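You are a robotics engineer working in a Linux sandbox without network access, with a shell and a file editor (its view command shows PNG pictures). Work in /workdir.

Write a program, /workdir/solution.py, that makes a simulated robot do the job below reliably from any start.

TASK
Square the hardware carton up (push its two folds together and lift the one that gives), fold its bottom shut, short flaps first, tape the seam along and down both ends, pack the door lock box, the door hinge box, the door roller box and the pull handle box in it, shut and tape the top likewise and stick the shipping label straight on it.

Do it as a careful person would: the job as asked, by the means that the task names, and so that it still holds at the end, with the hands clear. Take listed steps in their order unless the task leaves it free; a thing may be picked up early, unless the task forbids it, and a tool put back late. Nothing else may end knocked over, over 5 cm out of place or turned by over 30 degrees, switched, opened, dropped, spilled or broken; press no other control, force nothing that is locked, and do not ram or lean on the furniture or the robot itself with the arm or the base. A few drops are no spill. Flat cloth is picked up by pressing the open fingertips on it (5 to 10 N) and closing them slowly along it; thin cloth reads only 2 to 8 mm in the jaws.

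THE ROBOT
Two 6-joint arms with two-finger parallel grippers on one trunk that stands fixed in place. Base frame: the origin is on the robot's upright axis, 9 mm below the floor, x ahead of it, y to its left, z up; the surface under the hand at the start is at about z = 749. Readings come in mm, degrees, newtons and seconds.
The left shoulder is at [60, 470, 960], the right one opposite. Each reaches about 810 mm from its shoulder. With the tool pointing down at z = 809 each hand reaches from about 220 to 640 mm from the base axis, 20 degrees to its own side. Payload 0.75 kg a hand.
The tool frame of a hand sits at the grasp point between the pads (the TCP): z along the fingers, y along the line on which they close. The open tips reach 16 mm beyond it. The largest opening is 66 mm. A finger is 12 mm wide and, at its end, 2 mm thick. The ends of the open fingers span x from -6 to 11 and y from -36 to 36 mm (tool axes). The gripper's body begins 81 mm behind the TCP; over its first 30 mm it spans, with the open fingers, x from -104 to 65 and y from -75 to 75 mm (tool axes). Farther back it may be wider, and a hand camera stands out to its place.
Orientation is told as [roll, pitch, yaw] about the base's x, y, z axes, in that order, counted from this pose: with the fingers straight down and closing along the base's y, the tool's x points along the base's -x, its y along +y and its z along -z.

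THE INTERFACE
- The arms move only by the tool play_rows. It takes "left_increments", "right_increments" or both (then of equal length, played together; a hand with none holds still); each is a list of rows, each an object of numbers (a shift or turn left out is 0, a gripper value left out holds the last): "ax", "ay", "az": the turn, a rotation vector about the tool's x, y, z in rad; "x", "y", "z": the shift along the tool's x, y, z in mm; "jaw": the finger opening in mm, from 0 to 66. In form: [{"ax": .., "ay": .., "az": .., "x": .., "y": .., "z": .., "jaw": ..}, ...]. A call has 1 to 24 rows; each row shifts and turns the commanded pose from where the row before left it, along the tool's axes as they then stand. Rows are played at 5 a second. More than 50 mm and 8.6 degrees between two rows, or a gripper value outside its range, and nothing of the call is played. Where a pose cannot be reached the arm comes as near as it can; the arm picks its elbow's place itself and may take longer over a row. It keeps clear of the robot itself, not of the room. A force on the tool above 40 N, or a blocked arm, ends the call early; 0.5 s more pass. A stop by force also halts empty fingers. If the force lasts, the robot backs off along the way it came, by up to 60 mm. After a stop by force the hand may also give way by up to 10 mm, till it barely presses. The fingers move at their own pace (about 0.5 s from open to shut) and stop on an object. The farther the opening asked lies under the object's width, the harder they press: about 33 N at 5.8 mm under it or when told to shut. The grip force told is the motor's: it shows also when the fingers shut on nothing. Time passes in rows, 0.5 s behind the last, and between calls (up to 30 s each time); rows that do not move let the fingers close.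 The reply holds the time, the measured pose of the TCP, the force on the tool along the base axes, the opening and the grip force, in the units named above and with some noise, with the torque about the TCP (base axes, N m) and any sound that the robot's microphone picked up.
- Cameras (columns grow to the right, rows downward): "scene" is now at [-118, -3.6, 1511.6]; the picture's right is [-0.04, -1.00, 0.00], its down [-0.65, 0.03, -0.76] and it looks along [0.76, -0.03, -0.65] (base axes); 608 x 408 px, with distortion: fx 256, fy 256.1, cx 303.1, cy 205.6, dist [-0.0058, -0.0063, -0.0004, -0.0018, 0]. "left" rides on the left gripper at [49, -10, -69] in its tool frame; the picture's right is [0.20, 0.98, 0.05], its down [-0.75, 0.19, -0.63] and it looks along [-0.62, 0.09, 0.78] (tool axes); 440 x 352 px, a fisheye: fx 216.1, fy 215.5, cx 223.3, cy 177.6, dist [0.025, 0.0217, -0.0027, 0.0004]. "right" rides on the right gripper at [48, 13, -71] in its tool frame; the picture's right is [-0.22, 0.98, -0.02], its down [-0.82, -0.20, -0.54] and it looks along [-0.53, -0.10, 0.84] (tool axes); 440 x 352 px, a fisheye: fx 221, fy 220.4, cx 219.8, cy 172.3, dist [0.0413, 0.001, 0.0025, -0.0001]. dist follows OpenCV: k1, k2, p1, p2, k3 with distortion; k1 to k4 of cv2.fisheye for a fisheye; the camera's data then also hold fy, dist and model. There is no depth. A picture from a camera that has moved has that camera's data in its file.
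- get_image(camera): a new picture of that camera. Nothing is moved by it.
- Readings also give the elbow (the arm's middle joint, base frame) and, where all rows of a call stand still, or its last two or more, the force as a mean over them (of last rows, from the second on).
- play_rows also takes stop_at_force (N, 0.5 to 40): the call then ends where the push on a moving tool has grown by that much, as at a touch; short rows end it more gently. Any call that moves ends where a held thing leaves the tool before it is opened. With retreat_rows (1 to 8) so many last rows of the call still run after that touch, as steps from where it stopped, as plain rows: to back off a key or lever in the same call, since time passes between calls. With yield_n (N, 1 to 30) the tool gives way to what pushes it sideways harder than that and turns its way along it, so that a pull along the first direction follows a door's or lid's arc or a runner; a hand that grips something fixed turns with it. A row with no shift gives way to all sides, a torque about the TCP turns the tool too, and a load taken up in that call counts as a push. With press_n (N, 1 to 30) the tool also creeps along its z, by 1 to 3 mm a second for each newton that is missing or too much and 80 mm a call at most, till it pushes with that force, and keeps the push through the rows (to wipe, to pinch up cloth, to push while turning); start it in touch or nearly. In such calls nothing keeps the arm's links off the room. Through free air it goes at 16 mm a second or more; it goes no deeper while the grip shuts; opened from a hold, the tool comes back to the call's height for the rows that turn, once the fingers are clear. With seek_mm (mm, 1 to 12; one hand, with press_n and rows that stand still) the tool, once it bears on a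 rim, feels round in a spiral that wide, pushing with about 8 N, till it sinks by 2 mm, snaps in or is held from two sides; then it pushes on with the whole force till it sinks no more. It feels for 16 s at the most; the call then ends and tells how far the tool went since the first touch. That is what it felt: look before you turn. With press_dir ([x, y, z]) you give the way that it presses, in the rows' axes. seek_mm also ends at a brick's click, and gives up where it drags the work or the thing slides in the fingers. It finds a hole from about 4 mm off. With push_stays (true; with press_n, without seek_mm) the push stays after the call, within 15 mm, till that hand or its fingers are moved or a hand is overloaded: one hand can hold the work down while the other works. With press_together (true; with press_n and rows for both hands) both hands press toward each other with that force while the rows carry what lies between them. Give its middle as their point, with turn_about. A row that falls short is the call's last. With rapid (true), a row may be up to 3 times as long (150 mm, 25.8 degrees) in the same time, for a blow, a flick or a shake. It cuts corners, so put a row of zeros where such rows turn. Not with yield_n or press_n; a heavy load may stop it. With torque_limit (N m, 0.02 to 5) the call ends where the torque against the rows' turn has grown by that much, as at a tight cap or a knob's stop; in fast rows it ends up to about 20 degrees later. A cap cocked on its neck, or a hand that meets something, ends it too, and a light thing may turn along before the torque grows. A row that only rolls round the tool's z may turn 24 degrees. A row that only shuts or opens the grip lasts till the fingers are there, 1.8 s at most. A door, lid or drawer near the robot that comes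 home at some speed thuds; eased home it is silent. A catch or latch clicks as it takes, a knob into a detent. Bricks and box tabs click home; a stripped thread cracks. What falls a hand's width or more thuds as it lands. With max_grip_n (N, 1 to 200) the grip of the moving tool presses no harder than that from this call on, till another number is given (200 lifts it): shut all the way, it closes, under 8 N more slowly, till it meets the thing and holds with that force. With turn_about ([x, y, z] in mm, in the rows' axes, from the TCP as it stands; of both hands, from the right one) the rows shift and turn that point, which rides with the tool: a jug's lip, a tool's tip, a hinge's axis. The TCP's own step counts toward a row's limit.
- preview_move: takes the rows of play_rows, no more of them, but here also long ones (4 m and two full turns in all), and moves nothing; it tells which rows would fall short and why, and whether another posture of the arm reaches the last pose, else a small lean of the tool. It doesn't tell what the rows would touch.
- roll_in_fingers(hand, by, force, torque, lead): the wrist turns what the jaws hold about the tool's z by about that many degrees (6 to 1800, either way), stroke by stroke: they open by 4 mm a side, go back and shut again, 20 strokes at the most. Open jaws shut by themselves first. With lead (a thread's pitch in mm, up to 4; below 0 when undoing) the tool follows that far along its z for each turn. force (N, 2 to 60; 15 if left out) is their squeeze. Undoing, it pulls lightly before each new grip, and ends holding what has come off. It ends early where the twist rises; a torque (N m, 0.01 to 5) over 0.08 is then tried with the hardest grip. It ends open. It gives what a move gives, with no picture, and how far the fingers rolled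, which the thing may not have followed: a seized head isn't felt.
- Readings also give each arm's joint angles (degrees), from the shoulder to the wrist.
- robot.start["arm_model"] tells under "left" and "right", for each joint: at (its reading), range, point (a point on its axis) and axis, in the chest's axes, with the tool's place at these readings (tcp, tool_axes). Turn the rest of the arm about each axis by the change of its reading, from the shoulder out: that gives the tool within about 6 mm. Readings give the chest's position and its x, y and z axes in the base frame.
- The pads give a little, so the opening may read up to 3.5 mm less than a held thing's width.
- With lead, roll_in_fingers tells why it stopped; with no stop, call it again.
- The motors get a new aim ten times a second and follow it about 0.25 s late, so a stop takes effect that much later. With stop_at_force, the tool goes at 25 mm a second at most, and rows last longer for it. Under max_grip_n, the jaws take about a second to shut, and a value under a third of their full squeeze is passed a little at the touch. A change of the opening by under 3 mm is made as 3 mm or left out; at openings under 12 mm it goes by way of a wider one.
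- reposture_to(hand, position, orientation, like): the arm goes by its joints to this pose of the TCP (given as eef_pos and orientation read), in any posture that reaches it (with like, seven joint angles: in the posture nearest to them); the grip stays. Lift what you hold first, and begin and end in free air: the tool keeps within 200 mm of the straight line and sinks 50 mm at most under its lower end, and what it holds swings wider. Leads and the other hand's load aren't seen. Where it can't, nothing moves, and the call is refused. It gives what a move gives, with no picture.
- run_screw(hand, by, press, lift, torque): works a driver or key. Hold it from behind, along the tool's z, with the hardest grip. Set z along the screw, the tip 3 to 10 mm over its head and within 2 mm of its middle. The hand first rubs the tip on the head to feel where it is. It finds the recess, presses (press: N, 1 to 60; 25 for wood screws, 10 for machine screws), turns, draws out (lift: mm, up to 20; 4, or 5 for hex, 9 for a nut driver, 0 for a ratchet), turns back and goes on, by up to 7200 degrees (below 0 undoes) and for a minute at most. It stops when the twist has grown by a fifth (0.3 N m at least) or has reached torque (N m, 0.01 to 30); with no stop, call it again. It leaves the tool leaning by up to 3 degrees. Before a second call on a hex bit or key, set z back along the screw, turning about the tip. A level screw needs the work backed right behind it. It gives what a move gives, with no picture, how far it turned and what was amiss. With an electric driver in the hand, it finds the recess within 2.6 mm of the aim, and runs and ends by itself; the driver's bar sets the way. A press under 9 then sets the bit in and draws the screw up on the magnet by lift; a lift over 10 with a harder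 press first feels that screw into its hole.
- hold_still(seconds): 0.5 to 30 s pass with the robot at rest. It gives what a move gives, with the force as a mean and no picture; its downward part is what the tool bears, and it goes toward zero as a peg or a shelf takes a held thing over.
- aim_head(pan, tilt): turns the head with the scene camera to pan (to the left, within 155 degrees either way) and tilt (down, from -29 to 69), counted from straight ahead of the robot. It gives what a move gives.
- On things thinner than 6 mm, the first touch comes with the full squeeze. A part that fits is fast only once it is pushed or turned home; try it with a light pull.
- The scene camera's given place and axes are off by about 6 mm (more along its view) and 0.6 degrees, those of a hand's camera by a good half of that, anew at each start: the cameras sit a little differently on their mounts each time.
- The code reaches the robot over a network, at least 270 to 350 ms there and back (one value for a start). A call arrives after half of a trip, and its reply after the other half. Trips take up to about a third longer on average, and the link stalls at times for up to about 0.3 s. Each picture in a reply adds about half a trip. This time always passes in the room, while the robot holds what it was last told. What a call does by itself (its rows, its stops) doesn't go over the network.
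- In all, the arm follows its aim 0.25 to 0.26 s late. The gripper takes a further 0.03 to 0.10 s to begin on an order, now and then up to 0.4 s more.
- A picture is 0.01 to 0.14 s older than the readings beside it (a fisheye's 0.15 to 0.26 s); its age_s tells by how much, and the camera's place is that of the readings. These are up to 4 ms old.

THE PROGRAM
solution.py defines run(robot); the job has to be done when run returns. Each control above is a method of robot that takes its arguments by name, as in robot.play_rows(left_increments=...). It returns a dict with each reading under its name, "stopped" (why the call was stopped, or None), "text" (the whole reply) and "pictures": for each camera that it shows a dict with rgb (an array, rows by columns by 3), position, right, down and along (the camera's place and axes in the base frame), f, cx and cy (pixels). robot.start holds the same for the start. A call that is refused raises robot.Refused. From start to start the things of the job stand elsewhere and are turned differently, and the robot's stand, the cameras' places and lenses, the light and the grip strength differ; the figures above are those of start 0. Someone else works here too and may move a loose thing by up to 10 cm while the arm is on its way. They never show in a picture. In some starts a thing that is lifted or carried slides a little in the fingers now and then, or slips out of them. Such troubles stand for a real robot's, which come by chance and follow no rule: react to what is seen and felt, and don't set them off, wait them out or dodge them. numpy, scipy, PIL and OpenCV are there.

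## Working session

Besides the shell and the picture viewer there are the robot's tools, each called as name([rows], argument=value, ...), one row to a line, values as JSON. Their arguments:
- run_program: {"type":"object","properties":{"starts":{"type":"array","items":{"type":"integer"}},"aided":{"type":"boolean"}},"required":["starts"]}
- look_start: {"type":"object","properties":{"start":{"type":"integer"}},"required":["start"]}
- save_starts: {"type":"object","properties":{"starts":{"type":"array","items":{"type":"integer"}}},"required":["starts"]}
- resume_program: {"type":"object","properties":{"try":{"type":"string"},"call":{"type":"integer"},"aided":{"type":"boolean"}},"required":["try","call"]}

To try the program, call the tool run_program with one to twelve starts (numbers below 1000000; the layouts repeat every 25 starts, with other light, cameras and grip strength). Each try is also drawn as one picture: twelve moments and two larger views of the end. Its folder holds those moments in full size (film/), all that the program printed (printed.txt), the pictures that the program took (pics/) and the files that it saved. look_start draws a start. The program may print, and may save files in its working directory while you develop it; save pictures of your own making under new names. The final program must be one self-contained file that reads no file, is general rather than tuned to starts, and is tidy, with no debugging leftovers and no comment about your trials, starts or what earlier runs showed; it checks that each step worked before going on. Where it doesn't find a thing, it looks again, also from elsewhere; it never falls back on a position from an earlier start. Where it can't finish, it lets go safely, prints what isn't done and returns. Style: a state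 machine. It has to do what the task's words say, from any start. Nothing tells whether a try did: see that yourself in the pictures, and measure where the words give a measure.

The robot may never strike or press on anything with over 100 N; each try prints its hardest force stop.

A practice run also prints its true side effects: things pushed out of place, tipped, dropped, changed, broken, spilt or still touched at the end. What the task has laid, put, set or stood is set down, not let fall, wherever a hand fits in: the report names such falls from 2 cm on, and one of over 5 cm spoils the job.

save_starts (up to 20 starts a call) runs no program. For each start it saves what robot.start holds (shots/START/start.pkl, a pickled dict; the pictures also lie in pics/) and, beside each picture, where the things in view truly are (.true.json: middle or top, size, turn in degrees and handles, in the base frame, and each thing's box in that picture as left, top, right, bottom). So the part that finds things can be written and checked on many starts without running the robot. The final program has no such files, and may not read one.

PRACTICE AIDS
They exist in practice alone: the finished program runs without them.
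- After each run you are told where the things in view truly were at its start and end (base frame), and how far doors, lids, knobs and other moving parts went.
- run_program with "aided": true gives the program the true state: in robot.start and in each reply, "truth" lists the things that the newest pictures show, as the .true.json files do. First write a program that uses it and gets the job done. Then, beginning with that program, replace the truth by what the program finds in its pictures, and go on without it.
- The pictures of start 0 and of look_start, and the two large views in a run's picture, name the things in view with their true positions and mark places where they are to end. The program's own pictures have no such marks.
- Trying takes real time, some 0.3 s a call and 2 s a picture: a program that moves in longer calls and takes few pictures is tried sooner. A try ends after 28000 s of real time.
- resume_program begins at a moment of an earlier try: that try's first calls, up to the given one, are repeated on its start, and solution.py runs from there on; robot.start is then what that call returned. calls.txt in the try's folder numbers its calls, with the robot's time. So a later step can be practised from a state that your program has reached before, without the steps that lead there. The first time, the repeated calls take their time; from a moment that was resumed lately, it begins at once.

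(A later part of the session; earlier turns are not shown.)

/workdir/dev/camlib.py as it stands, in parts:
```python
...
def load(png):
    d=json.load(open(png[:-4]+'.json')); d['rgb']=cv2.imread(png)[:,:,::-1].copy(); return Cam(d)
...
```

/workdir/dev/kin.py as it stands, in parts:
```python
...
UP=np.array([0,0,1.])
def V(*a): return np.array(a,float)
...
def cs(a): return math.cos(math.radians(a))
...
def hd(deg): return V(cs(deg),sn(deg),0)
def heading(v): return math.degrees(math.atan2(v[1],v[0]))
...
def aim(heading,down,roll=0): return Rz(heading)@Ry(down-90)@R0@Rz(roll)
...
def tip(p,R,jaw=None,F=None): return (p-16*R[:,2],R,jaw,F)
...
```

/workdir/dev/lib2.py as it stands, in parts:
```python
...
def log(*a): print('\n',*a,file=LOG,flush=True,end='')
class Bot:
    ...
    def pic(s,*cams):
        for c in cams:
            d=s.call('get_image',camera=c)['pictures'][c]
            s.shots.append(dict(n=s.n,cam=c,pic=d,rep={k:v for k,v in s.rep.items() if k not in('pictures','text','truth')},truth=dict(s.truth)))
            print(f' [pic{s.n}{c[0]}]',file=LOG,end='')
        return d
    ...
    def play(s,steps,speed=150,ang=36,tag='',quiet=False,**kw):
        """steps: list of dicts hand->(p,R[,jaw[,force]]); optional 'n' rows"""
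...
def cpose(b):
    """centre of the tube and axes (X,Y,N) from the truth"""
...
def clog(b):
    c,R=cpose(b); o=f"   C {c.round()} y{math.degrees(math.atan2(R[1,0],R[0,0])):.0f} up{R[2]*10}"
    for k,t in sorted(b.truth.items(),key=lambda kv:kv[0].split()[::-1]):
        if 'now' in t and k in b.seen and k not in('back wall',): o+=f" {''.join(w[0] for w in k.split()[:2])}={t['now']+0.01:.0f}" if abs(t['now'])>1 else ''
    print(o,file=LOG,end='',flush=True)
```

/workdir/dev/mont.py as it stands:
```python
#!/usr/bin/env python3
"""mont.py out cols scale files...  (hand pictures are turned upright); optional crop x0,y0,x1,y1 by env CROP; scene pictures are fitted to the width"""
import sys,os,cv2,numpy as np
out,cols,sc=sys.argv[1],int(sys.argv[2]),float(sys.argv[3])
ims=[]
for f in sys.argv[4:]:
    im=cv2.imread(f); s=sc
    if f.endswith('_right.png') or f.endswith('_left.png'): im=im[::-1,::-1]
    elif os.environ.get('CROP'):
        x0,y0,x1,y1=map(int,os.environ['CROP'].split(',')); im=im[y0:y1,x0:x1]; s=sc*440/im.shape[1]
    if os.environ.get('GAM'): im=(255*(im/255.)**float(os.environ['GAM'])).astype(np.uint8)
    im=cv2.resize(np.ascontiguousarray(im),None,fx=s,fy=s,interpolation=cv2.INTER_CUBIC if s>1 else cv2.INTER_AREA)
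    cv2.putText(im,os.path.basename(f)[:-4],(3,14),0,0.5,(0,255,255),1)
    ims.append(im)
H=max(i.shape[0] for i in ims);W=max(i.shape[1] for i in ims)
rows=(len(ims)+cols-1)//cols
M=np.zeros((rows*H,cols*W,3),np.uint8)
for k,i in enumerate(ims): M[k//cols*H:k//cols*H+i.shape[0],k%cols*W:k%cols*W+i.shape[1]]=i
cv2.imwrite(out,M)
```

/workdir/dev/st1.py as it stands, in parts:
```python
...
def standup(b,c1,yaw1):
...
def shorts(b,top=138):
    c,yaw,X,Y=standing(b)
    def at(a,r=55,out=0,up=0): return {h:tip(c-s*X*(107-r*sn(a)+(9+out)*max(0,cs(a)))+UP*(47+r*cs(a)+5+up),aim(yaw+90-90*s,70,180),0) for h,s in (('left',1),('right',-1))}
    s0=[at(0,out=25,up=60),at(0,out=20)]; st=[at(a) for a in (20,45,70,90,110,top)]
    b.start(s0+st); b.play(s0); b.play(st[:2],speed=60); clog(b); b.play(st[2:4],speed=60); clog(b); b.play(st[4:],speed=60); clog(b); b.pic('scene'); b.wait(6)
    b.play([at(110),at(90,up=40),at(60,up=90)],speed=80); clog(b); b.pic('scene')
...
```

```bash
cd /workdir && cat dev/lib2.py && cat dev/st1.py && cat dev/e6.py && cat dev/mk.sh dev/last.sh dev/dry.py
```

```text
LOG=open('log.txt','w')
def log(*a): print('\n',*a,file=LOG,flush=True,end='')
class Bot:
    def __init__(s,robot):
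        s.r=robot; s.truth={}; s.n=0; s.take(robot.start); s.cmd={h:s.pose(h) for h in SH}; s.raw=dict(s.cmd); s.qd={h:s.q(h) for h in SH}; s.fs={h:np.zeros(6) for h in SH}; s.F={h:np.zeros(6) for h in SH}; s.load={h:None for h in SH}; s.shots=[]; s.hist=[]; s.states={}
    def take(s,rep):
        if 'time_s' in rep: s.rep=rep
        for t in rep.get('truth',[]): s.truth[t['name'].replace('hardware carton ','')]=t
        s.seen=[t['name'].replace('hardware carton ','') for t in rep.get('truth',[])]
        return rep
    def pose(s,h): return np.array(s.rep[h+'_eef_pos'],float), rpy(*s.rep[h+'_orientation'])
    def q(s,h): return np.delete(np.array(s.rep[h+'_joint angles']),2)
    def f(s,h): return np.array(s.rep.get(h+'_mean force',s.rep[h+'_ft_force']))
    def call(s,name,**kw):
        s.n+=1
        return s.take(getattr(s.r,name)(**kw))
    def pic(s,*cams):
        for c in cams:
            d=s.call('get_image',camera=c)['pictures'][c]
            s.shots.append(dict(n=s.n,cam=c,pic=d,rep={k:v for k,v in s.rep.items() if k not in('pictures','text','truth')},truth=dict(s.truth)))
            print(f' [pic{s.n}{c[0]}]',file=LOG,end='')
        return d
    def save(s): pickle.dump(s.shots,open('shots.pkl','wb')); pickle.dump(s.hist,open('hist.pkl','wb')); pickle.dump(s.states,open('states.pkl','wb'))
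    def status(s,hands,tag=''):
        I=lambda v:','.join(str(int(round(x))) for x in v)
        o=f"#{s.n} {tag}"
        for h in hands:
            p,R=s.pose(h); pc,Rc=s.cmd[h]
            o+=f" |{h[0]} {I(p)} e{I(p-pc)} F{I(s.f(h))} P{I(s.push(h))} g{s.rep[h+'_finger_gap']:.1f}"
            s.hist.append(dict(h=h,cmd=s.cmd[h],pose=(p,R),q=s.q(h),f=s.f(h),tq=s.rep[h+'_ft_torque'],stop=s.rep['stopped'],n=s.n))
        if s.rep['stopped']: o+=' STOP '+s.rep['stopped'][11:130]
        std=('eef_pos','orientation','ft_','mean force','finger_gap','grip_force','joint angles','elbow','joints allow','chest ','head pan','time_s','stops so far','stopped in')
        for l in s.rep['text'].split('\n'):
            if not any(k in l[:25] for k in std): o+=' <<'+l[:200]+'>>'
        log(o)
    def carton(s):
        T=s.truth; o='   C '
        if 'hardware carton' in T: t=T['hardware carton']; o+=f"{'' if 'hardware carton' in s.seen else '?'}{','.join(str(int(v)) for v in t['centre'])} y{t['yaw']:.0f} t{t['tilt']:.0f}"
        for k,t in sorted(T.items(),key=lambda kv:kv[0].split()[::-1]):
            if 'now' in t and k in s.seen: o+=f" {''.join(w[0] for w in k.split()[:2])}={t['now']+0.01:.0f}" if abs(t['now'])>1 else ''
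        print(o,file=LOG,end='',flush=True)
    def push(s,h,off=16):
        """force that the fingertips exert"""
        q=ikn(h,*s.pose(h),s.q(h)); qc=ikn(h,*s.raw[h],s.q(h))
        if q is None or qc is None: return np.zeros(3)
        J,g=chain(h,q); Jt=J[:3]+np.cross(J[3:].T,s.pose(h)[1][:,2]*off/1000).T
        t=KP*(qc+SAG*g-q-FRIC*s.fs[h]*.8); w=1/(KP*(FRIC*.7+.15))
        return np.linalg.lstsq(np.r_[Jt.T*w[:,None],np.eye(3)/50],np.r_[t*w,0,0,0],rcond=None)[0]
    def play(s,steps,speed=150,ang=36,tag='',quiet=False,**kw):
        """steps: list of dicts hand->(p,R[,jaw[,force]]); optional 'n' rows"""
        hands=[h for h in SH if any(h in st for st in steps)]
        rows={h:[] for h in hands}; states={h:[] for h in hands}; cur=dict(s.cmd); raw=dict(s.raw); qd=dict(s.qd); fs=dict(s.fs); F=dict(s.F); warn=set()
        for st in steps:
            n=st.get('n',1); seg={}
            for h in hands:
                p,R=cur[h]; t=tuple(st.get(h,(p,R,None,F[h])))+(None,None); p1=p if t[0] is None else np.asarray(t[0],float); R1=R if t[1] is None else t[1]
                F1=np.zeros(6) if t[3] is None else np.r_[t[3],0,0,0][:6]
                rv=Rot.from_matrix(R.T@R1).as_rotvec(); seg[h]=(p,R,p1,rv,t[2],F[h],F1); cur[h]=(p1,R1); F[h]=F1
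                n=max(n,math.ceil(np.linalg.norm(p1-p)/(st.get('speed',speed)/5)-1e-6),math.ceil(np.degrees(np.linalg.norm(rv))/(ang/5)-1e-6))
            for h in hands:
                p,R,p1,rv,jaw,F0,F1=seg[h]
                for i in range(n):
                    t=(i+1)/n; pi=p+(p1-p)*t; Ri=R@Rot.from_rotvec(rv*t).as_matrix(); Fi=F0+(F1-F0)*t
                    q=ikn(h,pi,Ri,qd[h])
                    if q is None: pc,Rc=pi,Ri; warn.add(h+' far')
                    else:
                        if not okq(q): warn.add(h+' lim'+str(np.where((q<QLO)|(q>QHI))[0]))
                        fs[h]=np.clip(fs[h]+(q-qd[h])/.25,-1,1); qd[h]=q; J,g=chain(h,q)
                        pc,Rc=fk(h,q-SAG*g+.9*FRIC*fs[h]+J.T@(Fi+s.weight(h,Ri))/KP)
                    d=raw[h][1].T@(pc-raw[h][0]); a=Rot.from_matrix(raw[h][1].T@Rc).as_rotvec()
                    d*=min(1,49.5/(np.linalg.norm(d)+1e-9)); a*=min(1,.149/(np.linalg.norm(a)+1e-9))
                    raw[h]=(raw[h][0]+raw[h][1]@d,raw[h][1]@Rot.from_rotvec(a).as_matrix())
                    r=dict(zip(('x','y','z','ax','ay','az'),map(float,np.r_[d,a])))
                    if jaw is not None: r['jaw']=float(jaw)
                    rows[h].append(r); states[h].append(((pi,Ri),raw[h],qd[h],fs[h],Fi))
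        N=len(rows[hands[0]]); tag+=' '.join(warn)
        for k in range(0,N,24):
            s.call('play_rows',**{h+'_increments':rows[h][k:k+24] for h in hands},**kw)
            for h in hands: s.cmd[h],s.raw[h],s.qd[h],s.fs[h],s.F[h]=states[h][min(N,k+24)-1]
            if s.rep['stopped']:
                s.status(hands,tag)
                for h in hands: s.cmd[h]=s.raw[h]=s.pose(h); s.qd[h]=s.q(h); s.F[h]=np.zeros(6); s.fs[h]=np.zeros(6)
                s.keep(); return False
            s.keep()
            if 'out of reach' in s.rep['text']: s.status(hands,tag); raise RuntimeError('reach')
        if warn or not quiet: s.status(hands,tag)
        return True
    def weight(s,h,R):
        if s.load[h] is None: return np.zeros(6)
        w,c=s.load[h]; return np.r_[UP*w,np.cross(R@c/1000,UP*w)]
    def start(s,steps,**kw):
        """goes by the joints to the first pose of each hand, in the posture that suits the path"""
        for h in SH:
            P=[st[h] for st in steps if h in st and st[h][0] is not None]
            if not P: continue
            m,q=ease(h,P); log('  ease',h,round(m),q)
            if m<-3: raise RuntimeError('path')
            s.repost(h,P[0][0],P[0][1],q)
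    def keep(s): s.states[s.n]=(dict(s.cmd),dict(s.raw),dict(s.qd),dict(s.fs),dict(s.F),dict(s.truth))
    def go(s,h,p=None,R=None,jaw=None,**kw): return s.play([{h:(p,R,jaw)}],**kw)
    def wait(s,t): s.call('hold_still',seconds=t)
    def repost(s,h,p,R,like=None):
        kw={} if like is None else dict(like=[float(v) for v in np.insert(like,2,0)])
        s.call('reposture_to',hand=h,position=[float(v) for v in p],orientation=[float(v) for v in Rot.from_matrix(R@R0.T).as_euler('xyz',degrees=True)],**kw)
        s.cmd[h]=s.raw[h]=(np.asarray(p,float),R); s.qd[h]=s.q(h); s.fs[h]=np.zeros(6); s.F[h]=np.zeros(6); s.keep()
def cfr(b):
    t=b.truth['hardware carton']; c=V(*t['centre']); c[2]=750; yaw=t['yaw']; return c,yaw,hd(yaw),hd(yaw+90)



def run(robot):
    b=Bot(robot)
    if 'RESUME' in globals():
        b.n,(b.cmd,b.raw,b.qd,b.fs,b.F,tr)=pickle.loads(RESUME); b.truth={**tr,**b.truth}
    try: main(b)
    finally: b.save()
def gun(b):
    t=b.truth.get('red tape gun')
    if t: print('   G','' if 'red tape gun' in b.seen else '?',t['centre'],t['handles'],t['yaw'],t['tilt'],t['foot_top_z'],file=LOG,end='',flush=True)
def news(b,known={"shipping label","label feeder","red tape gun","hardware carton"}):
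    for k in b.seen:
        if k not in known and not any(w in k for w in('flap','wall','box','inside')): known.add(k); log('NEW',b.truth[k])

ROLLER=V(141,-50,0)
def gunpose(b,H='right'):
    t=b.truth['red tape gun']; c=V(*t['centre']); v=V(*t['handles'][0])-c; y=b.pose(H)[1][:,1]
    R=Rot.align_vectors([v,y],[V(-93.3,-17.3,0),V(0,1,0)],weights=[np.inf,1])[0].as_matrix()
    return c+R@ROLLER,R
def gunhold(b,H='right'):
    c,G=gunpose(b); p,R=b.pose(H); return G.T@(p-c),G.T@R

def cpose(b):
    """centre of the tube and axes (X,Y,N) from the truth"""
    T={k:b.truth[k] for k in b.seen}; a=90
    for k in ('left wall','right wall'): a=T[k]['now'] if k in T else a
    if 'back wall' in T: a=180-T['back wall']['now']
    s=V(cs(a),0,sn(a))*76.8; o=V(0,0,-76.8); A=[];B=[]
    mid={'front':o,'back':o+2*s,'left':o+s+V(-106.8,0,0),'right':o+s+V(106.8,0,0)}
    for k,t in T.items():
        w=k.split()
        if k=='hardware carton': A+=[o]; B+=[t['centre']]
        elif k=='inside': A+=[V(0,-45,0)]; B+=[t['top']]
        elif w[-1]=='wall': A+=[mid[w[0]]]; B+=[t['centre']]
        elif w[-1]=='flap': A+=[mid[w[0]]+V(0,(1 if w[1]=='top' else -1)*(47 if w[0] in('left','right') else 50.5),0)]; B+=[t['pivot']]
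    A=np.array(A);B=np.array(B,float); R=Rot.align_vectors(B-B.mean(0),A-A.mean(0))[0].as_matrix()
    return B.mean(0)-R@A.mean(0),R
def clog(b):
    c,R=cpose(b); o=f"   C {c.round()} y{math.degrees(math.atan2(R[1,0],R[0,0])):.0f} up{R[2]*10}"
    for k,t in sorted(b.truth.items(),key=lambda kv:kv[0].split()[::-1]):
        if 'now' in t and k in b.seen and k not in('back wall',): o+=f" {''.join(w[0] for w in k.split()[:2])}={t['now']+0.01:.0f}" if abs(t['now'])>1 else ''
    print(o,file=LOG,end='',flush=True)

def square(b):
    b.call('aim_head',pan=0,tilt=50)
    b.repost('left',V(330,300,950),aim(0,60,90)); b.repost('right',V(350,-200,950),aim(0,90))
    c,yaw,X,Y=cfr(b)
    R=rot([1,0,0],-2.5)@aim(yaw+90,80)
    b.play([{'right':tip(c+X*75+UP*40,R),'left':(None,None,0)},{'right':tip(c+X*75+UP*11,R,F=-UP*4),'speed':40},{'right':tip(V(505,-70,761),R,F=-UP*5),'speed':60}]); b.carton()
    c,yaw,X,Y=cfr(b)
    RR=aim(yaw+180,65,90); RL=aim(yaw+90,45,90)
    b.play([{'right':tip(V(500,-70,820),R)},{'right':pad(c+X*275+UP*50,RR)},{'left':tip(c+X*25-Y*145+UP*40,RL)}],quiet=True)
    b.play([{'left':tip(c+X*25-Y*145+UP*3,RL)},{'left':tip(c+X*25-Y*112+UP*3,RL)},{'left':tip(c+X*25-Y*112,RL,F=-UP*12),'n':4}],speed=40); b.carton()
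    def arc(a,r=143,out=0): return {'right':pad(c+X*(105+r*cs(a)+out)+UP*(r*sn(a)),aim(yaw+180,65-max(0,a-90)*.4,90),-X*4*max(0,cs(a))*(out==0))}
    b.play([{'right':pad(c+X*275+UP*2,RR)},{'right':pad(c+X*252+UP*2,RR,-X*4),'speed':30}]+[arc(a) for a in (5,10,20,30,45,60,75,90,105,120,135)],speed=90); b.carton()
    b.wait(8); b.play([arc(120,148),arc(105,155),arc(90,165),arc(75,200)]); clog(b)
    b.play([{'left':tip(c+X*25-Y*150+UP*30,RL)},{'left':tip(c-X*170-Y*150+UP*150,RL),'right':(V(420,-250,1000),None)}]); clog(b)
def quarter(b,c1,sg=-1):
    c,C=cpose(b); X=C[:,0]; Y=np.cross(UP,X); d=unit(UP+sg*Y); d1=rot(X,90*sg)@d
    s0=[squeeze(c+UP*80,X,d,50),squeeze(c,X,d,25),{**squeeze(c,X,d),'speed':40},{**squeeze(c,X,d,F=6),'n':3}]; st=[]
    for t in np.linspace(0,1,7):
        p=c+(c1-c)*t; p[2]=750+(c[2]-750)*cs(90*t)+(c1[2]-750)*sn(90*t)+15; st.append(squeeze(p,X,rot(X,sg*90*t)@d,F=6))
    b.start(s0+st); b.play(s0); clog(b); b.pic('scene')
    b.play(st); clog(b); b.pic('scene')
    b.play([squeeze(c1,X,d1,F=6)],speed=30); clog(b)
    b.play([{**squeeze(c1,X,d1),'n':3},{**squeeze(c1,X,d1,30),'speed':50},squeeze(c1+UP*80,X,d1,70)]); clog(b); b.pic('scene')
def standup(b,c1,yaw1):
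    c,C=cpose(b); X,Y,N=C.T; yaw=heading(X); H='left'
    g=V(0,-105,77); Q=frame([1,1,0],x=[1,-1,0])
    def hold(c,C,out=0,jaw=None,Q=Q): return {H:(c+C@(g-Q[:,2]*out),C@Q,jaw)}
    best=None
    for Q in (Q,Q@Rz(180)):
        s0=[hold(c,C,70,40,Q),{**hold(c,C,0,40,Q),'speed':60},{**hold(c,C,0,0,Q),'n':4}]; st=[]
        for t in np.linspace(0,1,8)[1:]:
            p=c+(c1-c)*t; p[2]=750+78.5*cs(90*t)+126.5*sn(90*t)+8; C1=Rz((yaw1-yaw)*t)@rot(X,-90*t)@C; st.append(hold(p,C1,Q=Q))
        m=ease(H,[s[H] for s in s0+st])[0]; log('ease',m)
        if best is None or m>best[0]: best=(m,s0,st,Q)
    m,s0,st,Q=best
    b.start(s0+st); b.play(s0); clog(b); b.pic('scene',H)
    b.play(st[:4]); clog(b); b.play(st[4:]); clog(b); b.pic('scene')
    b.play([hold(c1,C1,Q=Q)],speed=30); clog(b)
    b.play([{**hold(c1,C1,0,40,Q),'n':3},hold(c1+UP*30,C1,60,Q=Q)]); clog(b)
def standing(b):
    c,C=cpose(b); yaw=heading(C[:,0]); return c,yaw,hd(yaw),hd(yaw+90)
def shorts(b,top=138):
    c,yaw,X,Y=standing(b)
    def at(a,r=55,out=0,up=0): return {h:tip(c-s*X*(107-r*sn(a)+(9+out)*max(0,cs(a)))+UP*(47+r*cs(a)+5+up),aim(yaw+90-90*s,70,180),0) for h,s in (('left',1),('right',-1))}
    s0=[at(0,out=25,up=60),at(0,out=20)]; st=[at(a) for a in (20,45,70,90,110,top)]
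    b.start(s0+st); b.play(s0); b.play(st[:2],speed=60); clog(b); b.play(st[2:4],speed=60); clog(b); b.play(st[4:],speed=60); clog(b); b.pic('scene'); b.wait(6)
    b.play([at(110),at(90,up=40),at(60,up=90)],speed=80); clog(b); b.pic('scene')
def longs(b):
    c,yaw,X,Y=standing(b)
    def at(a,r=50,out=0,up=0): return {h:tip(c+s*Y*(77-r*sn(a)+(9+out)*max(0,cs(a)))+UP*(50.5+r*cs(a)+8+up),aim(yaw-90*s,55,180),66) for h,s in (('left',1),('right',-1))}
    s0=[at(0,out=25,up=60),at(0,out=20)]; st=[at(a) for a in (20,45,70,90)]
    b.start(s0+st); b.play(s0); b.play(st[:2],speed=60); clog(b); b.play(st[2:],speed=60); clog(b); b.pic('scene'); b.wait(6)
    b.play([at(45,70),at(20,out=40,up=60)],speed=80); clog(b); b.pic('scene')
def main(b):
    standup(b,V(370,-40,876.5),-35); shorts(b); longs(b)
#!/bin/bash
# mk.sh exp [run call]
cd /workdir; cat dev/kin.py dev/lib2.py dev/st1.py dev/$1.py > solution.py
if [ -n "$2" ]; then python3 -c "
import pickle,glob
S=pickle.load(open(glob.glob('runs/$2*/states.pkl')[0],'rb')); k=max(k for k in S if k<=$3)
print('RESUME='+repr(pickle.dumps(($3,S[k]))))" >> solution.py; fi
python3 -m py_compile solution.py
python3 dev/dry.py
#!/bin/bash
# last.sh [cols scale] : log and montage of the newest run
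cd /workdir; d=$(ls -d runs/* | tail -1); echo $d $(date +%T); cat $d/log.txt | cut -c1-${W:-260}; grep -A20 Traceback $d/printed.txt | tail -5
CROP=${CROP:-150,80,460,310} dev/mont.py v/a.png ${1:-4} ${2:-1.2} $(ls $d/pics/*${CAM:-}.png | grep -v /000_)
"""kinematic dry run of solution.py with a frozen world"""
import sys,os,runpy,pickle,json,glob,traceback; sys.path.insert(0,'/workdir/dev')
from kin import *
st=int(os.environ.get('ST',7)); os.makedirs('/tmp/dry',exist_ok=True); os.chdir('/tmp/dry')
G=runpy.run_path('/workdir/solution.py')
class Fake:
    class Refused(Exception): pass
    def __init__(s):
        s.start=pickle.load(open(f'/workdir/shots/{st}/start.pkl','rb')); s.pics=s.start['pictures']
        s.truth=[t for f in glob.glob(f'/workdir/shots/{st}/pics/*.true.json') for t in json.load(open(f))['things']]
        if not any('gun' in t['name'] for t in s.truth): s.truth.append({'name':'red tape gun','centre':[560.,-450,779],'yaw':10.,'tilt':0,'foot_top_z':[750,808],'handles':[[471.,-483,779]]})
        s.P={h:(np.array(s.start[h+'_eef_pos']),rpy(*s.start[h+'_orientation'])) for h in SH}; s.Q={h:np.delete(s.start[h+'_joint angles'],2) for h in SH}
        if 'RESUME' in G:
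            n,x=pickle.loads(G['RESUME']); s.P=dict(x[1]); s.Q=dict(x[2]); s.truth=list({t['name']:t for t in s.truth if 'carton' not in t['name']}.values())+list(x[5].values())
        s.start=s.rep()
    def rep(s,**k):
        r=dict(s.start); r.update(truth=s.truth,text='',stopped=None)
        for h in SH: r[h+'_eef_pos']=list(s.P[h][0]); r[h+'_orientation']=list(Rot.from_matrix(s.P[h][1]@R0.T).as_euler('xyz',degrees=True)); r[h+'_joint angles']=list(np.insert(s.Q[h],2,0))
        return r
    aim_head=hold_still=rep
    def get_image(s,camera): return {'pictures':{camera:s.pics[camera]},'truth':s.truth}
    def reposture_to(s,hand,position,orientation,like=None):
        s.P[hand]=(np.array(position),rpy(*orientation)); q=ikn(hand,*s.P[hand],s.Q[hand] if like is None else np.delete(like,2)); assert q is not None,('repost',hand,position); s.Q[hand]=wrap(q); return s.rep()
    def play_rows(s,**k):
        for h in SH:
            for r in k.get(h+'_increments',[]):
                p,R=s.P[h]; s.P[h]=(p+R@[r.get(a,0) for a in 'xyz'],R@expm([r.get(a,0) for a in('ax','ay','az')])); q=ikn(h,*s.P[h],s.Q[h]); s.Q[h]=s.Q[h] if q is None else q
        return s.rep()
try: G['run'](Fake())
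except Exception: print(''.join(l for l in traceback.format_exc().splitlines(True) if '^^' not in l)[-700:])
for l in open('log.txt'):
    if any(k in l for k in(' far',' lim','ease')): print(l.rstrip()[:110])
```

View /workdir/start0/pics/000_scene.png

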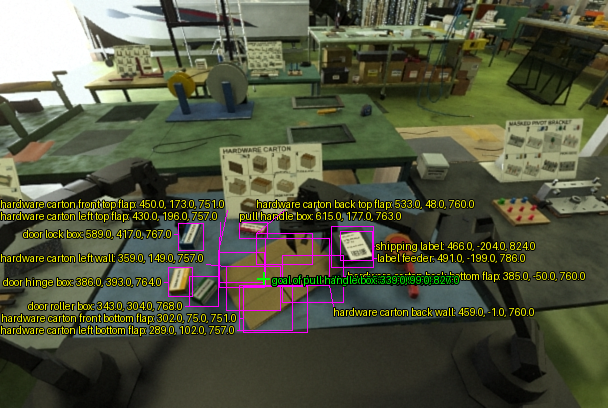

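```bash
cd /workdir && cat > dev/e6.py <<'E'
def main(b):
    standup(b,V(380,-30,876.5),-72); shorts(b)
E
dev/mk.sh e6 023 11; cat shots/0/pics/000_scene.true.json | python3 -c "
import json,sys
d=json.load(sys.stdin)
for k,v in d.items():
    if k!='things': print(k,v)
for t in d['things']: print({k:v for k,v in t.items() if k not in('box',)})" | cut -c1-330
```

```text
 ease -35.59380540692905
 ease 6.2396694861712945
   ease left 6 [  61.6   30.4  130.8 -162.8   72.    84.5]
   ease left 19 [ 28.8  29.7  59.   17.7  81.8 117.5]
   ease right 12 [ 31.7  33.1  53.4  17.   83.  121.4]
 #29 right far |l 501,85,1026 e3,1,13 F1,0,0 P1,-1,-6 g65.9 |r 497,-55,1013 e0,0,0 F0,0,1 P0,0,0 g65.9 <<>>   
time_s 0.0
{'name': 'hardware carton', 'centre': [376.0, 124.0, 751.0], 'size': [210.0, 101.0, 4.0], 'yaw': -56.0, 'tilt': 0, 'foot_top_z': [749.0, 752.0]}
{'name': 'door lock box', 'centre': [589.0, 417.0, 767.0], 'size': [112.0, 52.0, 36.0], 'yaw': 0.0, 'tilt': 0, 'foot_top_z': [749.0, 785.0]}
{'name': 'hardware carton inside', 'top': [339.0, 99.0, 827.0], 'size': [198.0, 138.0], 'yaw': -56.0}
{'name': 'door hinge box', 'centre': [386.0, 393.0, 764.0], 'size': [86.0, 50.0, 30.0], 'yaw': -174.0, 'tilt': 0, 'foot_top_z': [749.0, 779.0]}
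{'name': 'door roller box', 'centre': [343.0, 304.0, 768.0], 'size': [74.0, 46.0, 38.0], 'yaw': -27.0, 'tilt': 0, 'foot_top_z': [749.0, 787.0]}
{'name': 'pull handle box', 'centre': [615.0, 177.0, 763.0], 'size': [104.0, 42.0, 28.0], 'yaw': 74.0, 'tilt': 0, 'foot_top_z': [749.0, 777.0]}
{'name': 'shipping label', 'centre': [466.0, -204.0, 824.0], 'size': [76.0, 114.0, 0.0], 'yaw': -78.0, 'tilt': 0, 'foot_top_z': [823.0, 825.0]}
{'name': 'hardware carton back bottom flap', 'centre': [385.0, -50.0, 760.0], 'handles': [[379.0, -95.0, 760.0]], 'moves': 'turns', 'axis': [0.55, -0.83, 0.0], 'pivot': [417.0, -29.0, 760.0], 'now': 0.0, 'shut_open': [90.0, 0.0]}
{'name': 'hardware carton back wall', 'centre': [459.0, -1.0, 760.0], 'moves': 'turns', 'axis': [-0.83, -0.55, 0.0], 'pivot': [517.0, -89.0, 758.0], 'now': 178.0, 'shut_open': [90.0, 0.0]}
{'name': 'hardware carton front bottom flap', 'centre': [302.0, 75.0, 751.0], 'handles': [[258.0, 87.0, 751.0]], 'moves': 'turns', 'axis': [-0.55, 0.83, 0.0], 'pivot': [334.0, 96.0, 751.0], 'now': 0.0, 'shut_open': [90.0, 0.0]}
{'name': 'hardware carton left bottom flap', 'centre': [289.0, 102.0, 757.0], 'handles': [[277.0, 66.0, 758.0]], 'moves': 'turns', 'axis': [0.55, -0.83, 0.03], 'pivot': [320.0, 123.0, 757.0], 'now': 0.0, 'shut_open': [90.0, 0.0]}
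{'name': 'hardware carton left wall', 'centre': [359.0, 149.0, 757.0], 'moves': 'turns', 'axis': [-0.83, -0.55, 0.0], 'pivot': [401.0, 87.0, 758.0], 'now': 2.0, 'shut_open': [90.0, 0.0]}
{'name': 'label feeder', 'centre': [491.0, -199.0, 786.0], 'size': [120.0, 118.0, 75.0], 'yaw': -78.0, 'tilt': 0, 'foot_top_z': [749.0, 824.0]}
{'name': 'hardware carton back top flap', 'centre': [533.0, 48.0, 760.0], 'handles': [[558.0, 64.0, 760.0]], 'moves': 'turns', 'axis': [-0.55, 0.83, 0.0], 'pivot': [501.0, 27.0, 760.0], 'now': 0.0, 'shut_open': [90.0, 0.0]}
{'name': 'hardware carton left top flap', 'centre': [430.0, 196.0, 757.0], 'handles': [[455.0, 212.0, 757.0]], 'moves': 'turns', 'axis': [-0.55, 0.83, -0.03], 'pivot': [398.0, 175.0, 757.0], 'now': 0.0, 'shut_open': [90.0, 0.0]}
{'name': 'hardware carton front top flap', 'centre': [450.0, 173.0, 751.0], 'handles': [[475.0, 189.0, 751.0]], 'moves': 'turns', 'axis': [0.55, -0.83, 0.0], 'pivot': [418.0, 152.0, 751.0], 'now': 0.0, 'shut_open': [90.0, 0.0]}
```

```bash
cd /workdir && sed -i 's/b.play(\[at(110),at(90,up=40),at(60,up=90)\],speed=80)/b.play([at(110),at(90,up=10),at(50,r=75,up=10),at(20,r=75,up=30,out=20)],speed=80)/' dev/st1.py && dev/mk.sh e6 023 11
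```

```text
 ease -35.59380540692905
 ease 6.2396694861712945
   ease left 6 [  61.6   30.4  130.8 -162.8   72.    84.5]
   ease left 19 [ 28.8  29.7  59.   17.7  81.8 117.5]
   ease right 12 [ 31.7  33.1  53.4  17.   83.  121.4]
```

resume_program(try="023_start7", call=11, aided=true)

```text
start 7: the program ran to its end; ended at 83 s after 19 calls; force stops 0; side effects: none; picture: runs/025_start7/film.png
truly, at the start (base frame, mm): hardware carton middle [399.0, 17.0, 751.0], turned -87.0 degrees; door lock box middle [693.0, 240.0, 769.0], turned 177.0 degrees; hardware carton inside top [354.0, 15.0, 828.0], turned -87.0 degrees; door hinge box middle [576.0, 241.0, 765.0], turned 81.0 degrees; door roller box middle [345.0, 280.0, 770.0], turned -104.0 degrees; pull handle box middle [482.0, 303.0, 764.0], turned 116.0 degrees; shipping label middle [639.0, -331.0, 825.0], turned -88.0 degrees; hardware carton back bottom flap middle [317.0, -136.0, 760.0], turned to 0.0 degrees (shut 90.0, open 0.0); hardware carton front bottom flap middle [310.0, 13.0, 751.0], turned to 0.0 degrees (shut 90.0, open 0.0); hardware carton left bottom flap middle [312.0, 44.0, 758.0], turned to 0.0 degrees (shut 90.0, open 0.0); hardware carton left wall middle [397.0, 48.0, 758.0], turned to 2.0 degrees (shut 90.0, open 0.0); hardware carton back wall middle [406.0, -132.0, 760.0], turned to 178.0 degrees (shut 90.0, open 0.0); hardware carton left top flap middle [482.0, 52.0, 758.0], turned to 0.0 degrees (shut 90.0, open 0.0); hardware carton back top flap middle [494.0, -128.0, 760.0], turned to 0.0 degrees (shut 90.0, open 0.0); hardware carton front top flap middle [487.0, 22.0, 751.0], turned to 0.0 degrees (shut 90.0, open 0.0)
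truly, at the end (base frame, mm): hardware carton middle [297.0, -62.0, 876.0], turned -17.0 degrees; door lock box middle [693.0, 240.0, 769.0], turned 177.0 degrees; hardware carton inside top [319.0, 12.0, 921.0], turned -17.0 degrees; door hinge box middle [576.0, 241.0, 765.0], turned 81.0 degrees; door roller box middle [345.0, 280.0, 770.0], turned -104.0 degrees; pull handle box middle [482.0, 303.0, 764.0], turned 116.0 degrees; shipping label middle [639.0, -331.0, 825.0], turned -88.0 degrees; hardware carton right bottom flap middle [458.0, -45.0, 961.0], turned to 1.1 degrees (shut 90.0, open 0.0); hardware carton back bottom flap middle [416.0, 33.0, 965.0], turned to 1.2 degrees (shut 90.0, open 0.0); hardware carton left bottom flap middle [255.0, 17.0, 961.0], turned to 1.3 degrees (shut 90.0, open 0.0); hardware carton front bottom flap middle [297.0, -62.0, 965.0], turned to -1.0 degrees (shut 90.0, open 0.0); hardware carton right wall middle [458.0, -45.0, 876.0], turned to 54.4 degrees (shut 90.0, open 0.0); hardware carton back wall middle [416.0, 34.0, 876.0], turned to 125.6 degrees (shut 90.0, open 0.0); hardware carton left wall middle [255.0, 18.0, 876.0], turned to 54.4 degrees (shut 90.0, open 0.0); hardware carton right top flap middle [459.0, -46.0, 791.0], turned to -0.7 degrees (shut 90.0, open 0.0); hardware carton back top flap middle [416.0, 34.0, 787.0], turned to 1.1 degrees (shut 90.0, open 0.0)
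truly, parts that move: hardware carton back bottom flap turns from 90 (shut) to 0 (open) degrees: 0 at the start, -6.1 to 1.2 on the way, 1.2 at the end; hardware carton front bottom flap turns from 90 (shut) to 0 (open) degrees: 0 at the start, -1.6 to 0 on the way, -1 at the end; hardware carton left bottom flap turns from 90 (shut) to 0 (open) degrees: 0 at the start, 0 to 4.3 on the way, 1.3 at the end; hardware carton left wall turns from 90 (shut) to 0 (open) degrees: 2 at the start, 2 to 133.5 on the way, 54.4 at the end; hardware carton back wall turns from 90 (shut) to 0 (open) degrees: 178 at the start, 46.5 to 178 on the way, 125.6 at the end; hardware carton left top flap turns from 90 (shut) to 0 (open) degrees: 0 at the start, 0 to 0 on the way, 0 at the end; hardware carton back top flap turns from 90 (shut) to 0 (open) degrees: 0 at the start, 0 to 1.1 on the way, 1.1 at the end; hardware carton front top flap turns from 90 (shut) to 0 (open) degrees: 0 at the start, -3.1 to 0.6 on the way, -3.1 at the end
```

```bash
cd /workdir && dev/last.sh 3 1.4
```

```text
runs/025_start7 22:50:17

 ease -35.59380540692905
 ease 6.2396694861712945
   ease left 6 [  61.6   30.4  130.8 -162.8   72.    84.5]
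 #13  |l 391,14,904 e-1,-1,-1 F-5,7,4 P0,0,0 g2.4   C [498.  14. 829.] y-90 up[ 0.1 -0.1 10. ] lw=88 [pic14s] [pic15l]
 #16  |l 425,-10,1034 e0,2,-2 F-8,9,-3 P-1,1,0 g2.4   C [433.   2. 899.] y-79 up[-0.2 -7.8  6.3] lw=88 rw=88
 #17  |l 455,-4,993 e2,2,3 F-10,10,-2 P0,-1,-1 g2.4   C [375. -10. 879.] y-72 up[ -0.3 -10.    0. ] lw=85 rw=85 [pic18s]
 #19  |l 456,-6,990 e3,1,9 F-3,3,8 P3,-4,-9 g2.4   C [376. -10. 877.] y-72 up[ -0.1 -10.   -0. ] lw=83 rw=83
 #20  |l 440,36,1051 e0,2,-3 F10,-10,1 P-1,1,0 g40.3   C [376. -11. 876.] y-72 up[ -0. -10.  -0.] lw=83 rw=83
   ease left 18 [ 48.    2.5  89.7   8.5  69.6 154.3]
   ease right 26 [ 33.7  20.5  64.7  19.2  89.3 106.4]
 #23  |l 333,124,999 e1,1,1 F1,-1,3 P0,0,0 g0.0 |r 421,-145,999 e1,0,1 F2,1,4 P0,0,-2 g0.0
 #24  |l 353,69,982 e2,4,0 F-5,10,-2 P0,-1,1 g0.0 |r 406,-91,984 e5,-4,2 F-9,-9,-1 P0,1,-1 g0.0   C [355.  41. 876.] y-33 up[ -0. -10.   0.] bb=-1 fb=-1 lb=4 rb=4 lw=42 rw=42
 #25  |l 360,44,945 e2,0,2 F1,1,4 P0,0,0 g0.0 |r 400,-71,947 e7,-6,4 F4,0,5 P-2,0,0 g0.0   C [332.  55. 876.] y-23 up[ -0. -10.   0.] bb=-1 fb=-2 lb=3 rb=3 lw=24 rw=24
 #26  |l 357,57,914 e5,-5,12 F7,-10,5 P0,-1,-8 g0.0 |r 399,-68,933 e0,15,31 F5,7,25 P2,1,-24 g0.0   C [321.  53. 876.] y-18 up[  0. -10.   0.] bb=-6 fb=-1 lb=1 rb=2 ft=-3 lw=26 rw=26 [pic27s]
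 #29  |l 341,97,1042 e1,-1,-2 F7,-10,2 P0,1,1 g0.0 |r 411,-120,1041 e0,-1,-3 F-1,1,-5 P-1,-1,2 g0.0   C [318.  13. 876.] y-17 up[ -0. -10.  -0.] bb=1 lb=1 rb=1 bt=1 lw=54 rw=54 [pic30s]
```

View /workdir/v/a.png

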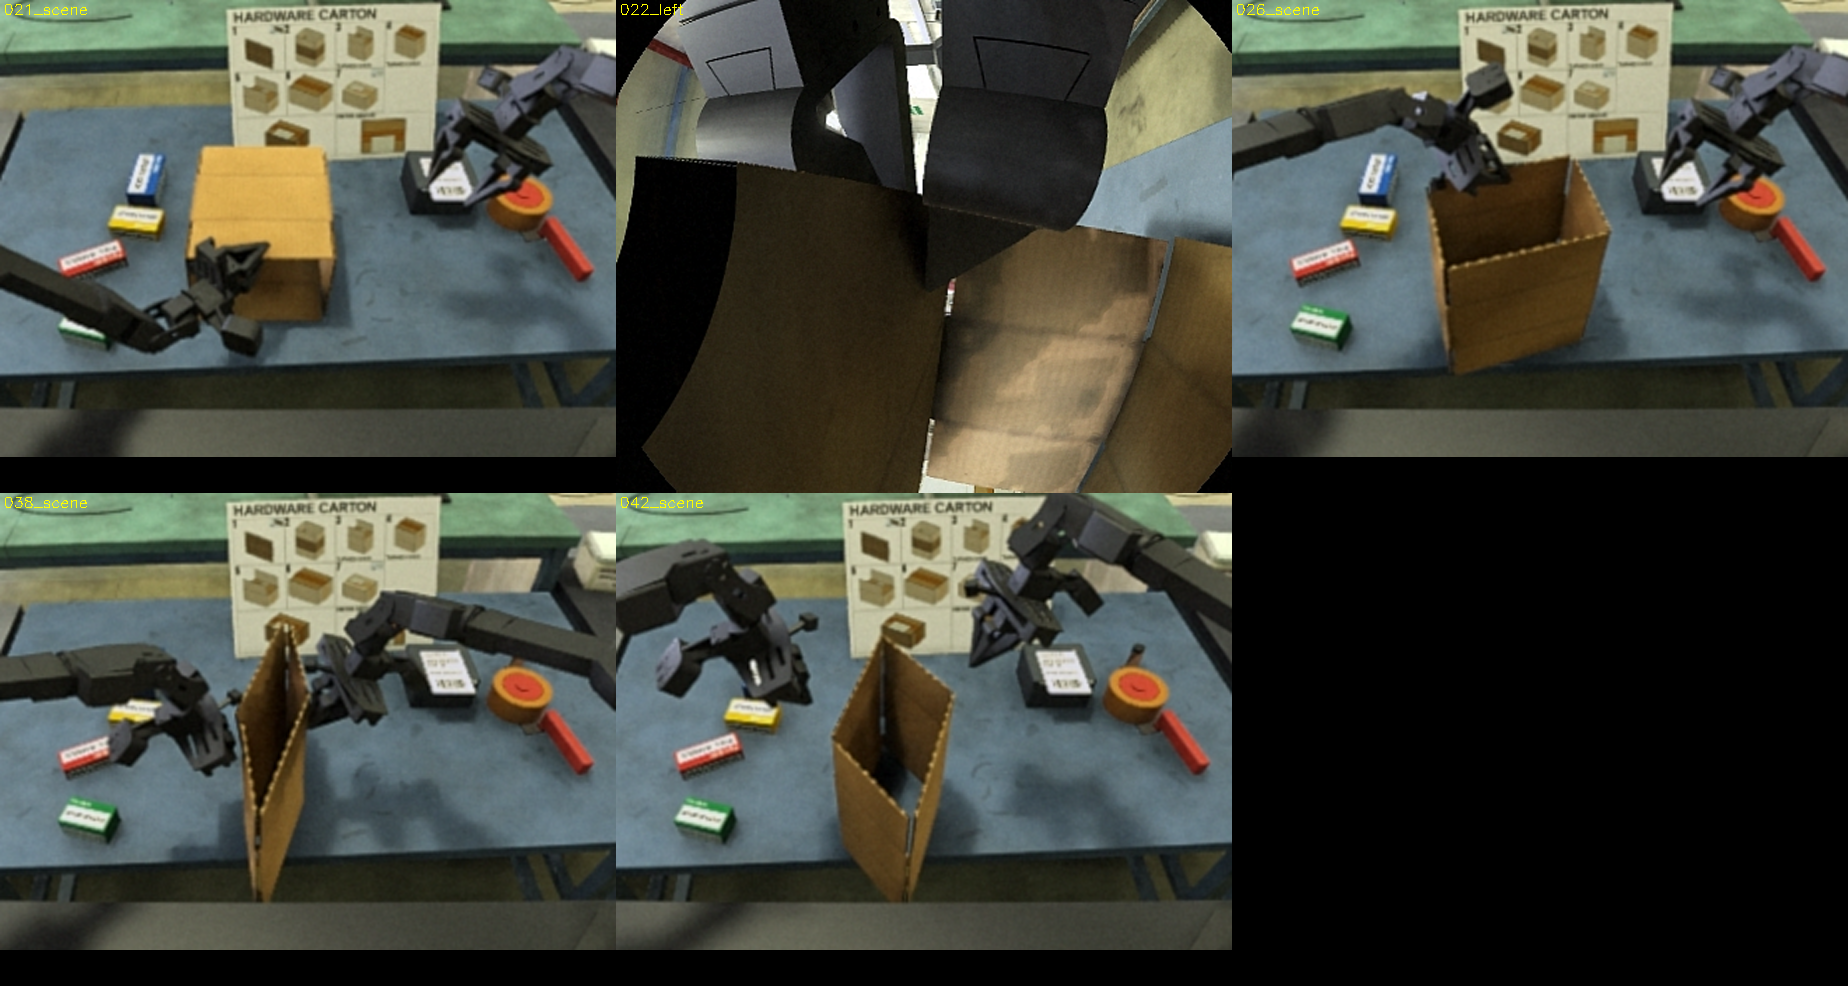

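```bash
cd /workdir && cat > dev/e6.py <<'E'
def main(b):
    c,C=cpose(b); yaw=heading(C[:,0]); X=hd(yaw); Y=hd(yaw+90); c=c+X*76.8*cs(83)
    for k in b.seen:
        if 'bottom' in k: log(k,b.truth[k])
    def at(d): return {h:tip(c-s*X*(109-d)+UP*(47+66),aim(yaw+90-90*s,70,180),0) for h,s in (('left',1),('right',-1))}
    for d in (-15,-10,-7,-4,-1,2,5,8,12,16,20):
        b.play([at(d)],speed=30,tag=str(d)); clog(b)
        if d in(-7,5): b.pic('left','right','scene')
E
dev/mk.sh e6 025 23
```

```text
(no output)
```

resume_program(try="025_start7", call=23, aided=true)

```text
start 7: the program ran to its end; ended at 81 s after 17 calls; force stops 0; side effects: hp carton left bottom is still touched; hp carton right bottom is still touched; picture: runs/026_start7/film.png
truly, at the start (base frame, mm): hardware carton middle [399.0, 17.0, 751.0], turned -87.0 degrees; door lock box middle [693.0, 240.0, 769.0], turned 177.0 degrees; hardware carton inside top [354.0, 15.0, 828.0], turned -87.0 degrees; door hinge box middle [576.0, 241.0, 765.0], turned 81.0 degrees; door roller box middle [345.0, 280.0, 770.0], turned -104.0 degrees; pull handle box middle [482.0, 303.0, 764.0], turned 116.0 degrees; shipping label middle [639.0, -331.0, 825.0], turned -88.0 degrees; hardware carton back bottom flap middle [317.0, -136.0, 760.0], turned to 0.0 degrees (shut 90.0, open 0.0); hardware carton front bottom flap middle [310.0, 13.0, 751.0], turned to 0.0 degrees (shut 90.0, open 0.0); hardware carton left bottom flap middle [312.0, 44.0, 758.0], turned to 0.0 degrees (shut 90.0, open 0.0); hardware carton left wall middle [397.0, 48.0, 758.0], turned to 2.0 degrees (shut 90.0, open 0.0); hardware carton back wall middle [406.0, -132.0, 760.0], turned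 to 178.0 degrees (shut 90.0, open 0.0); hardware carton left top flap middle [482.0, 52.0, 758.0], turned to 0.0 degrees (shut 90.0, open 0.0); hardware carton back top flap middle [494.0, -128.0, 760.0], turned to 0.0 degrees (shut 90.0, open 0.0); hardware carton front top flap middle [487.0, 22.0, 751.0], turned to 0.0 degrees (shut 90.0, open 0.0)
truly, at the end (base frame, mm): hardware carton middle [310.0, -37.0, 876.0], turned -45.0 degrees; door lock box middle [693.0, 240.0, 769.0], turned 177.0 degrees; hardware carton inside top [364.0, 17.0, 921.0], turned -45.0 degrees; door hinge box middle [576.0, 241.0, 765.0], turned 81.0 degrees; door roller box middle [345.0, 280.0, 770.0], turned -104.0 degrees; pull handle box middle [482.0, 303.0, 764.0], turned 116.0 degrees; shipping label middle [639.0, -331.0, 825.0], turned -88.0 degrees; hardware carton left bottom flap middle [311.0, 51.0, 961.0], turned to 6.1 degrees (shut 90.0, open 0.0); hardware carton right bottom flap middle [459.0, -93.0, 961.0], turned to 6.2 degrees (shut 90.0, open 0.0); hardware carton front bottom flap middle [309.0, -38.0, 965.0], turned to -1.2 degrees (shut 90.0, open 0.0); hardware carton back bottom flap middle [460.0, -4.0, 965.0], turned to -1.3 degrees (shut 90.0, open 0.0); hardware carton left wall middle [310.0, 55.0, 876.0], turned to 56.2 degrees (shut 90.0, open 0.0); hardware carton right wall middle [460.0, -97.0, 876.0], turned to 56.2 degrees (shut 90.0, open 0.0); hardware carton back wall middle [460.0, -5.0, 876.0], turned to 123.8 degrees (shut 90.0, open 0.0); hardware carton left top flap middle [310.0, 55.0, 791.0], turned to 0.0 degrees (shut 90.0, open 0.0); hardware carton right top flap middle [459.0, -97.0, 791.0], turned to -0.0 degrees (shut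 90.0, open 0.0)
truly, parts that move: hardware carton back bottom flap turns from 90 (shut) to 0 (open) degrees: 0 at the start, -1.3 to 0.2 on the way, -1.3 at the end; hardware carton front bottom flap turns from 90 (shut) to 0 (open) degrees: 0 at the start, -1.2 to 0 on the way, -1.2 at the end; hardware carton left bottom flap turns from 90 (shut) to 0 (open) degrees: 0 at the start, 0 to 9.7 on the way, 6.1 at the end; hardware carton left wall turns from 90 (shut) to 0 (open) degrees: 2 at the start, 2 to 88.8 on the way, 56.2 at the end; hardware carton back wall turns from 90 (shut) to 0 (open) degrees: 178 at the start, 91.2 to 178 on the way, 123.8 at the end; hardware carton left top flap turns from 90 (shut) to 0 (open) degrees: 0 at the start, 0 to 0 on the way, 0 at the end; hardware carton back top flap turns from 90 (shut) to 0 (open) degrees: 0 at the start, 0 to 0 on the way, 0 at the end; hardware carton front top flap turns from 90 (shut) to 0 (open) degrees: 0 at the start, 0 to 1.4 on the way, 1.4 at the end
```

```bash
cd /workdir && W=330 dev/last.sh 3 1.2
```

```text
runs/026_start7 22:52:13

 right bottom flap {'name': 'hardware carton right bottom flap', 'centre': [411.0, -121.0, 961.0], 'handles': [[387.0, -126.0, 991.0]], 'moves': 'turns', 'axis': [-0.98, -0.2, 0.0], 'pivot': [411.0, -121.0, 923.0], 'now': -0.0, 'shut_open': [90.0, 0.0]}
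 left bottom flap {'name': 'hardware carton left bottom flap', 'centre': [345.0, 82.0, 961.0], 'handles': [[369.0, 87.0, 991.0]], 'moves': 'turns', 'axis': [0.98, 0.2, 0.0], 'pivot': [345.0, 83.0, 923.0], 'now': 0.2, 'shut_open': [90.0, 0.0]}
 back bottom flap {'name': 'hardware carton back bottom flap', 'centre': [453.0, -4.0, 965.0], 'handles': [[464.0, -36.0, 995.0]], 'moves': 'turns', 'axis': [0.31, -0.95, 0.0], 'pivot': [453.0, -4.0, 927.0], 'now': -0.2, 'shut_open': [90.0, 0.0]}
 front bottom flap {'name': 'hardware carton front bottom flap', 'centre': [303.0, -35.0, 965.0], 'handles': [[292.0, -2.0, 995.0]], 'moves': 'turns', 'axis': [-0.31, 0.95, 0.0], 'pivot': [303.0, -35.0, 927.0], 'now': 0.0, 'shut_open': [90.0, 0.0]}
 #24 -15 |l 339,105,1004 e0,2,0 F-6,9,-4 P0,0,0 g0.0 |r 419,-143,1005 e1,0,1 F-10,-9,-4 P1,1,-3 g0.0   C [376. -11. 876.] y-72 up[ -0. -10.   0.] lw=83 rw=83
 #25 -10 |l 341,100,1003 e1,1,-1 F-7,8,-3 P0,0,0 g0.0 |r 417,-137,1004 e0,1,0 F-6,-5,-2 P1,1,-1 g0.0   C [376. -11. 876.] y-72 up[ -0. -10.   0.] lw=83 rw=83
 #26 -7 |l 343,97,1003 e1,1,-1 F-6,9,-4 P0,-1,0 g0.0 |r 417,-136,1004 e1,-1,0 F-7,-6,-3 P0,1,-1 g0.0   C [376. -11. 876.] y-72 up[ -0. -10.  -0.] lw=83 rw=83 [pic27l] [pic28r] [pic29s]
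 #30 -4 |l 343,95,1003 e1,2,-1 F-7,10,-4 P0,-1,0 g0.0 |r 416,-134,1004 e1,-2,0 F-10,-8,-3 P0,1,0 g0.0   C [376. -11. 876.] y-72 up[ -0. -10.  -0.] lb=3 rb=2 lw=83 rw=83
 #31 -1 |l 345,93,1004 e2,3,-1 F-6,10,-3 P0,-1,0 g0.0 |r 416,-132,1004 e2,-3,0 F-8,-8,-3 P0,1,0 g0.0   C [375. -12. 876.] y-72 up[  0. -10.  -0.] lb=4 rb=3 lw=83 rw=83
 #32 2 |l 346,91,1003 e3,3,-1 F-7,11,-4 P0,-1,0 g0.0 |r 416,-130,1004 e2,-4,0 F-9,-10,-4 P0,1,0 g0.0   C [375. -12. 876.] y-72 up[ -0. -10.   0.] lb=6 rb=5 lw=83 rw=83
 #33 5 |l 348,88,1004 e3,4,0 F-6,11,-3 P0,-2,-1 g0.0 |r 417,-128,1004 e5,-4,0 F-10,-10,-3 P0,1,1 g0.0   C [375. -12. 876.] y-71 up[ -0. -10.   0.] lb=8 rb=7 lw=83 rw=83 [pic34l] [pic35r] [pic36s]
 #37 8 |l 349,86,1004 e4,4,-1 F-6,12,-3 P0,-2,0 g0.0 |r 417,-127,1004 e5,-6,0 F-9,-10,-4 P-1,1,0 g0.0   C [374. -13. 876.] y-70 up[ -0. -10.  -0.] lb=9 rb=8 lw=83 rw=83
 #38 12 |l 350,82,1004 e3,4,0 F-6,11,-4 P0,-2,-1 g0.0 |r 416,-123,1004 e6,-6,0 F-10,-10,-3 P0,2,0 g0.0   C [372.  -6. 876.] y-64 up[  0. -10.   0.] lb=10 rb=10 lw=77 rw=77
 #39 16 |l 350,77,1004 e2,3,-1 F-6,10,-3 P0,-1,0 g0.0 |r 413,-118,1004 e3,-5,0 F-10,-10,-4 P0,1,1 g0.0   C [368.  12. 876.] y-51 up[ -0. -10.   0.] bb=-1 fb=-1 lb=7 rb=7 lw=62 rw=62
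 #40 20 |l 352,73,1003 e2,3,-1 F-7,10,-2 P0,-1,0 g0.0 |r 410,-114,1004 e3,-5,-1 F-10,-10,-3 P0,1,1 g0.0   C [365.  18. 876.] y-46 up[ -0. -10.   0.] bb=-1 fb=-1 lb=6 rb=6 lw=57 rw=57
```

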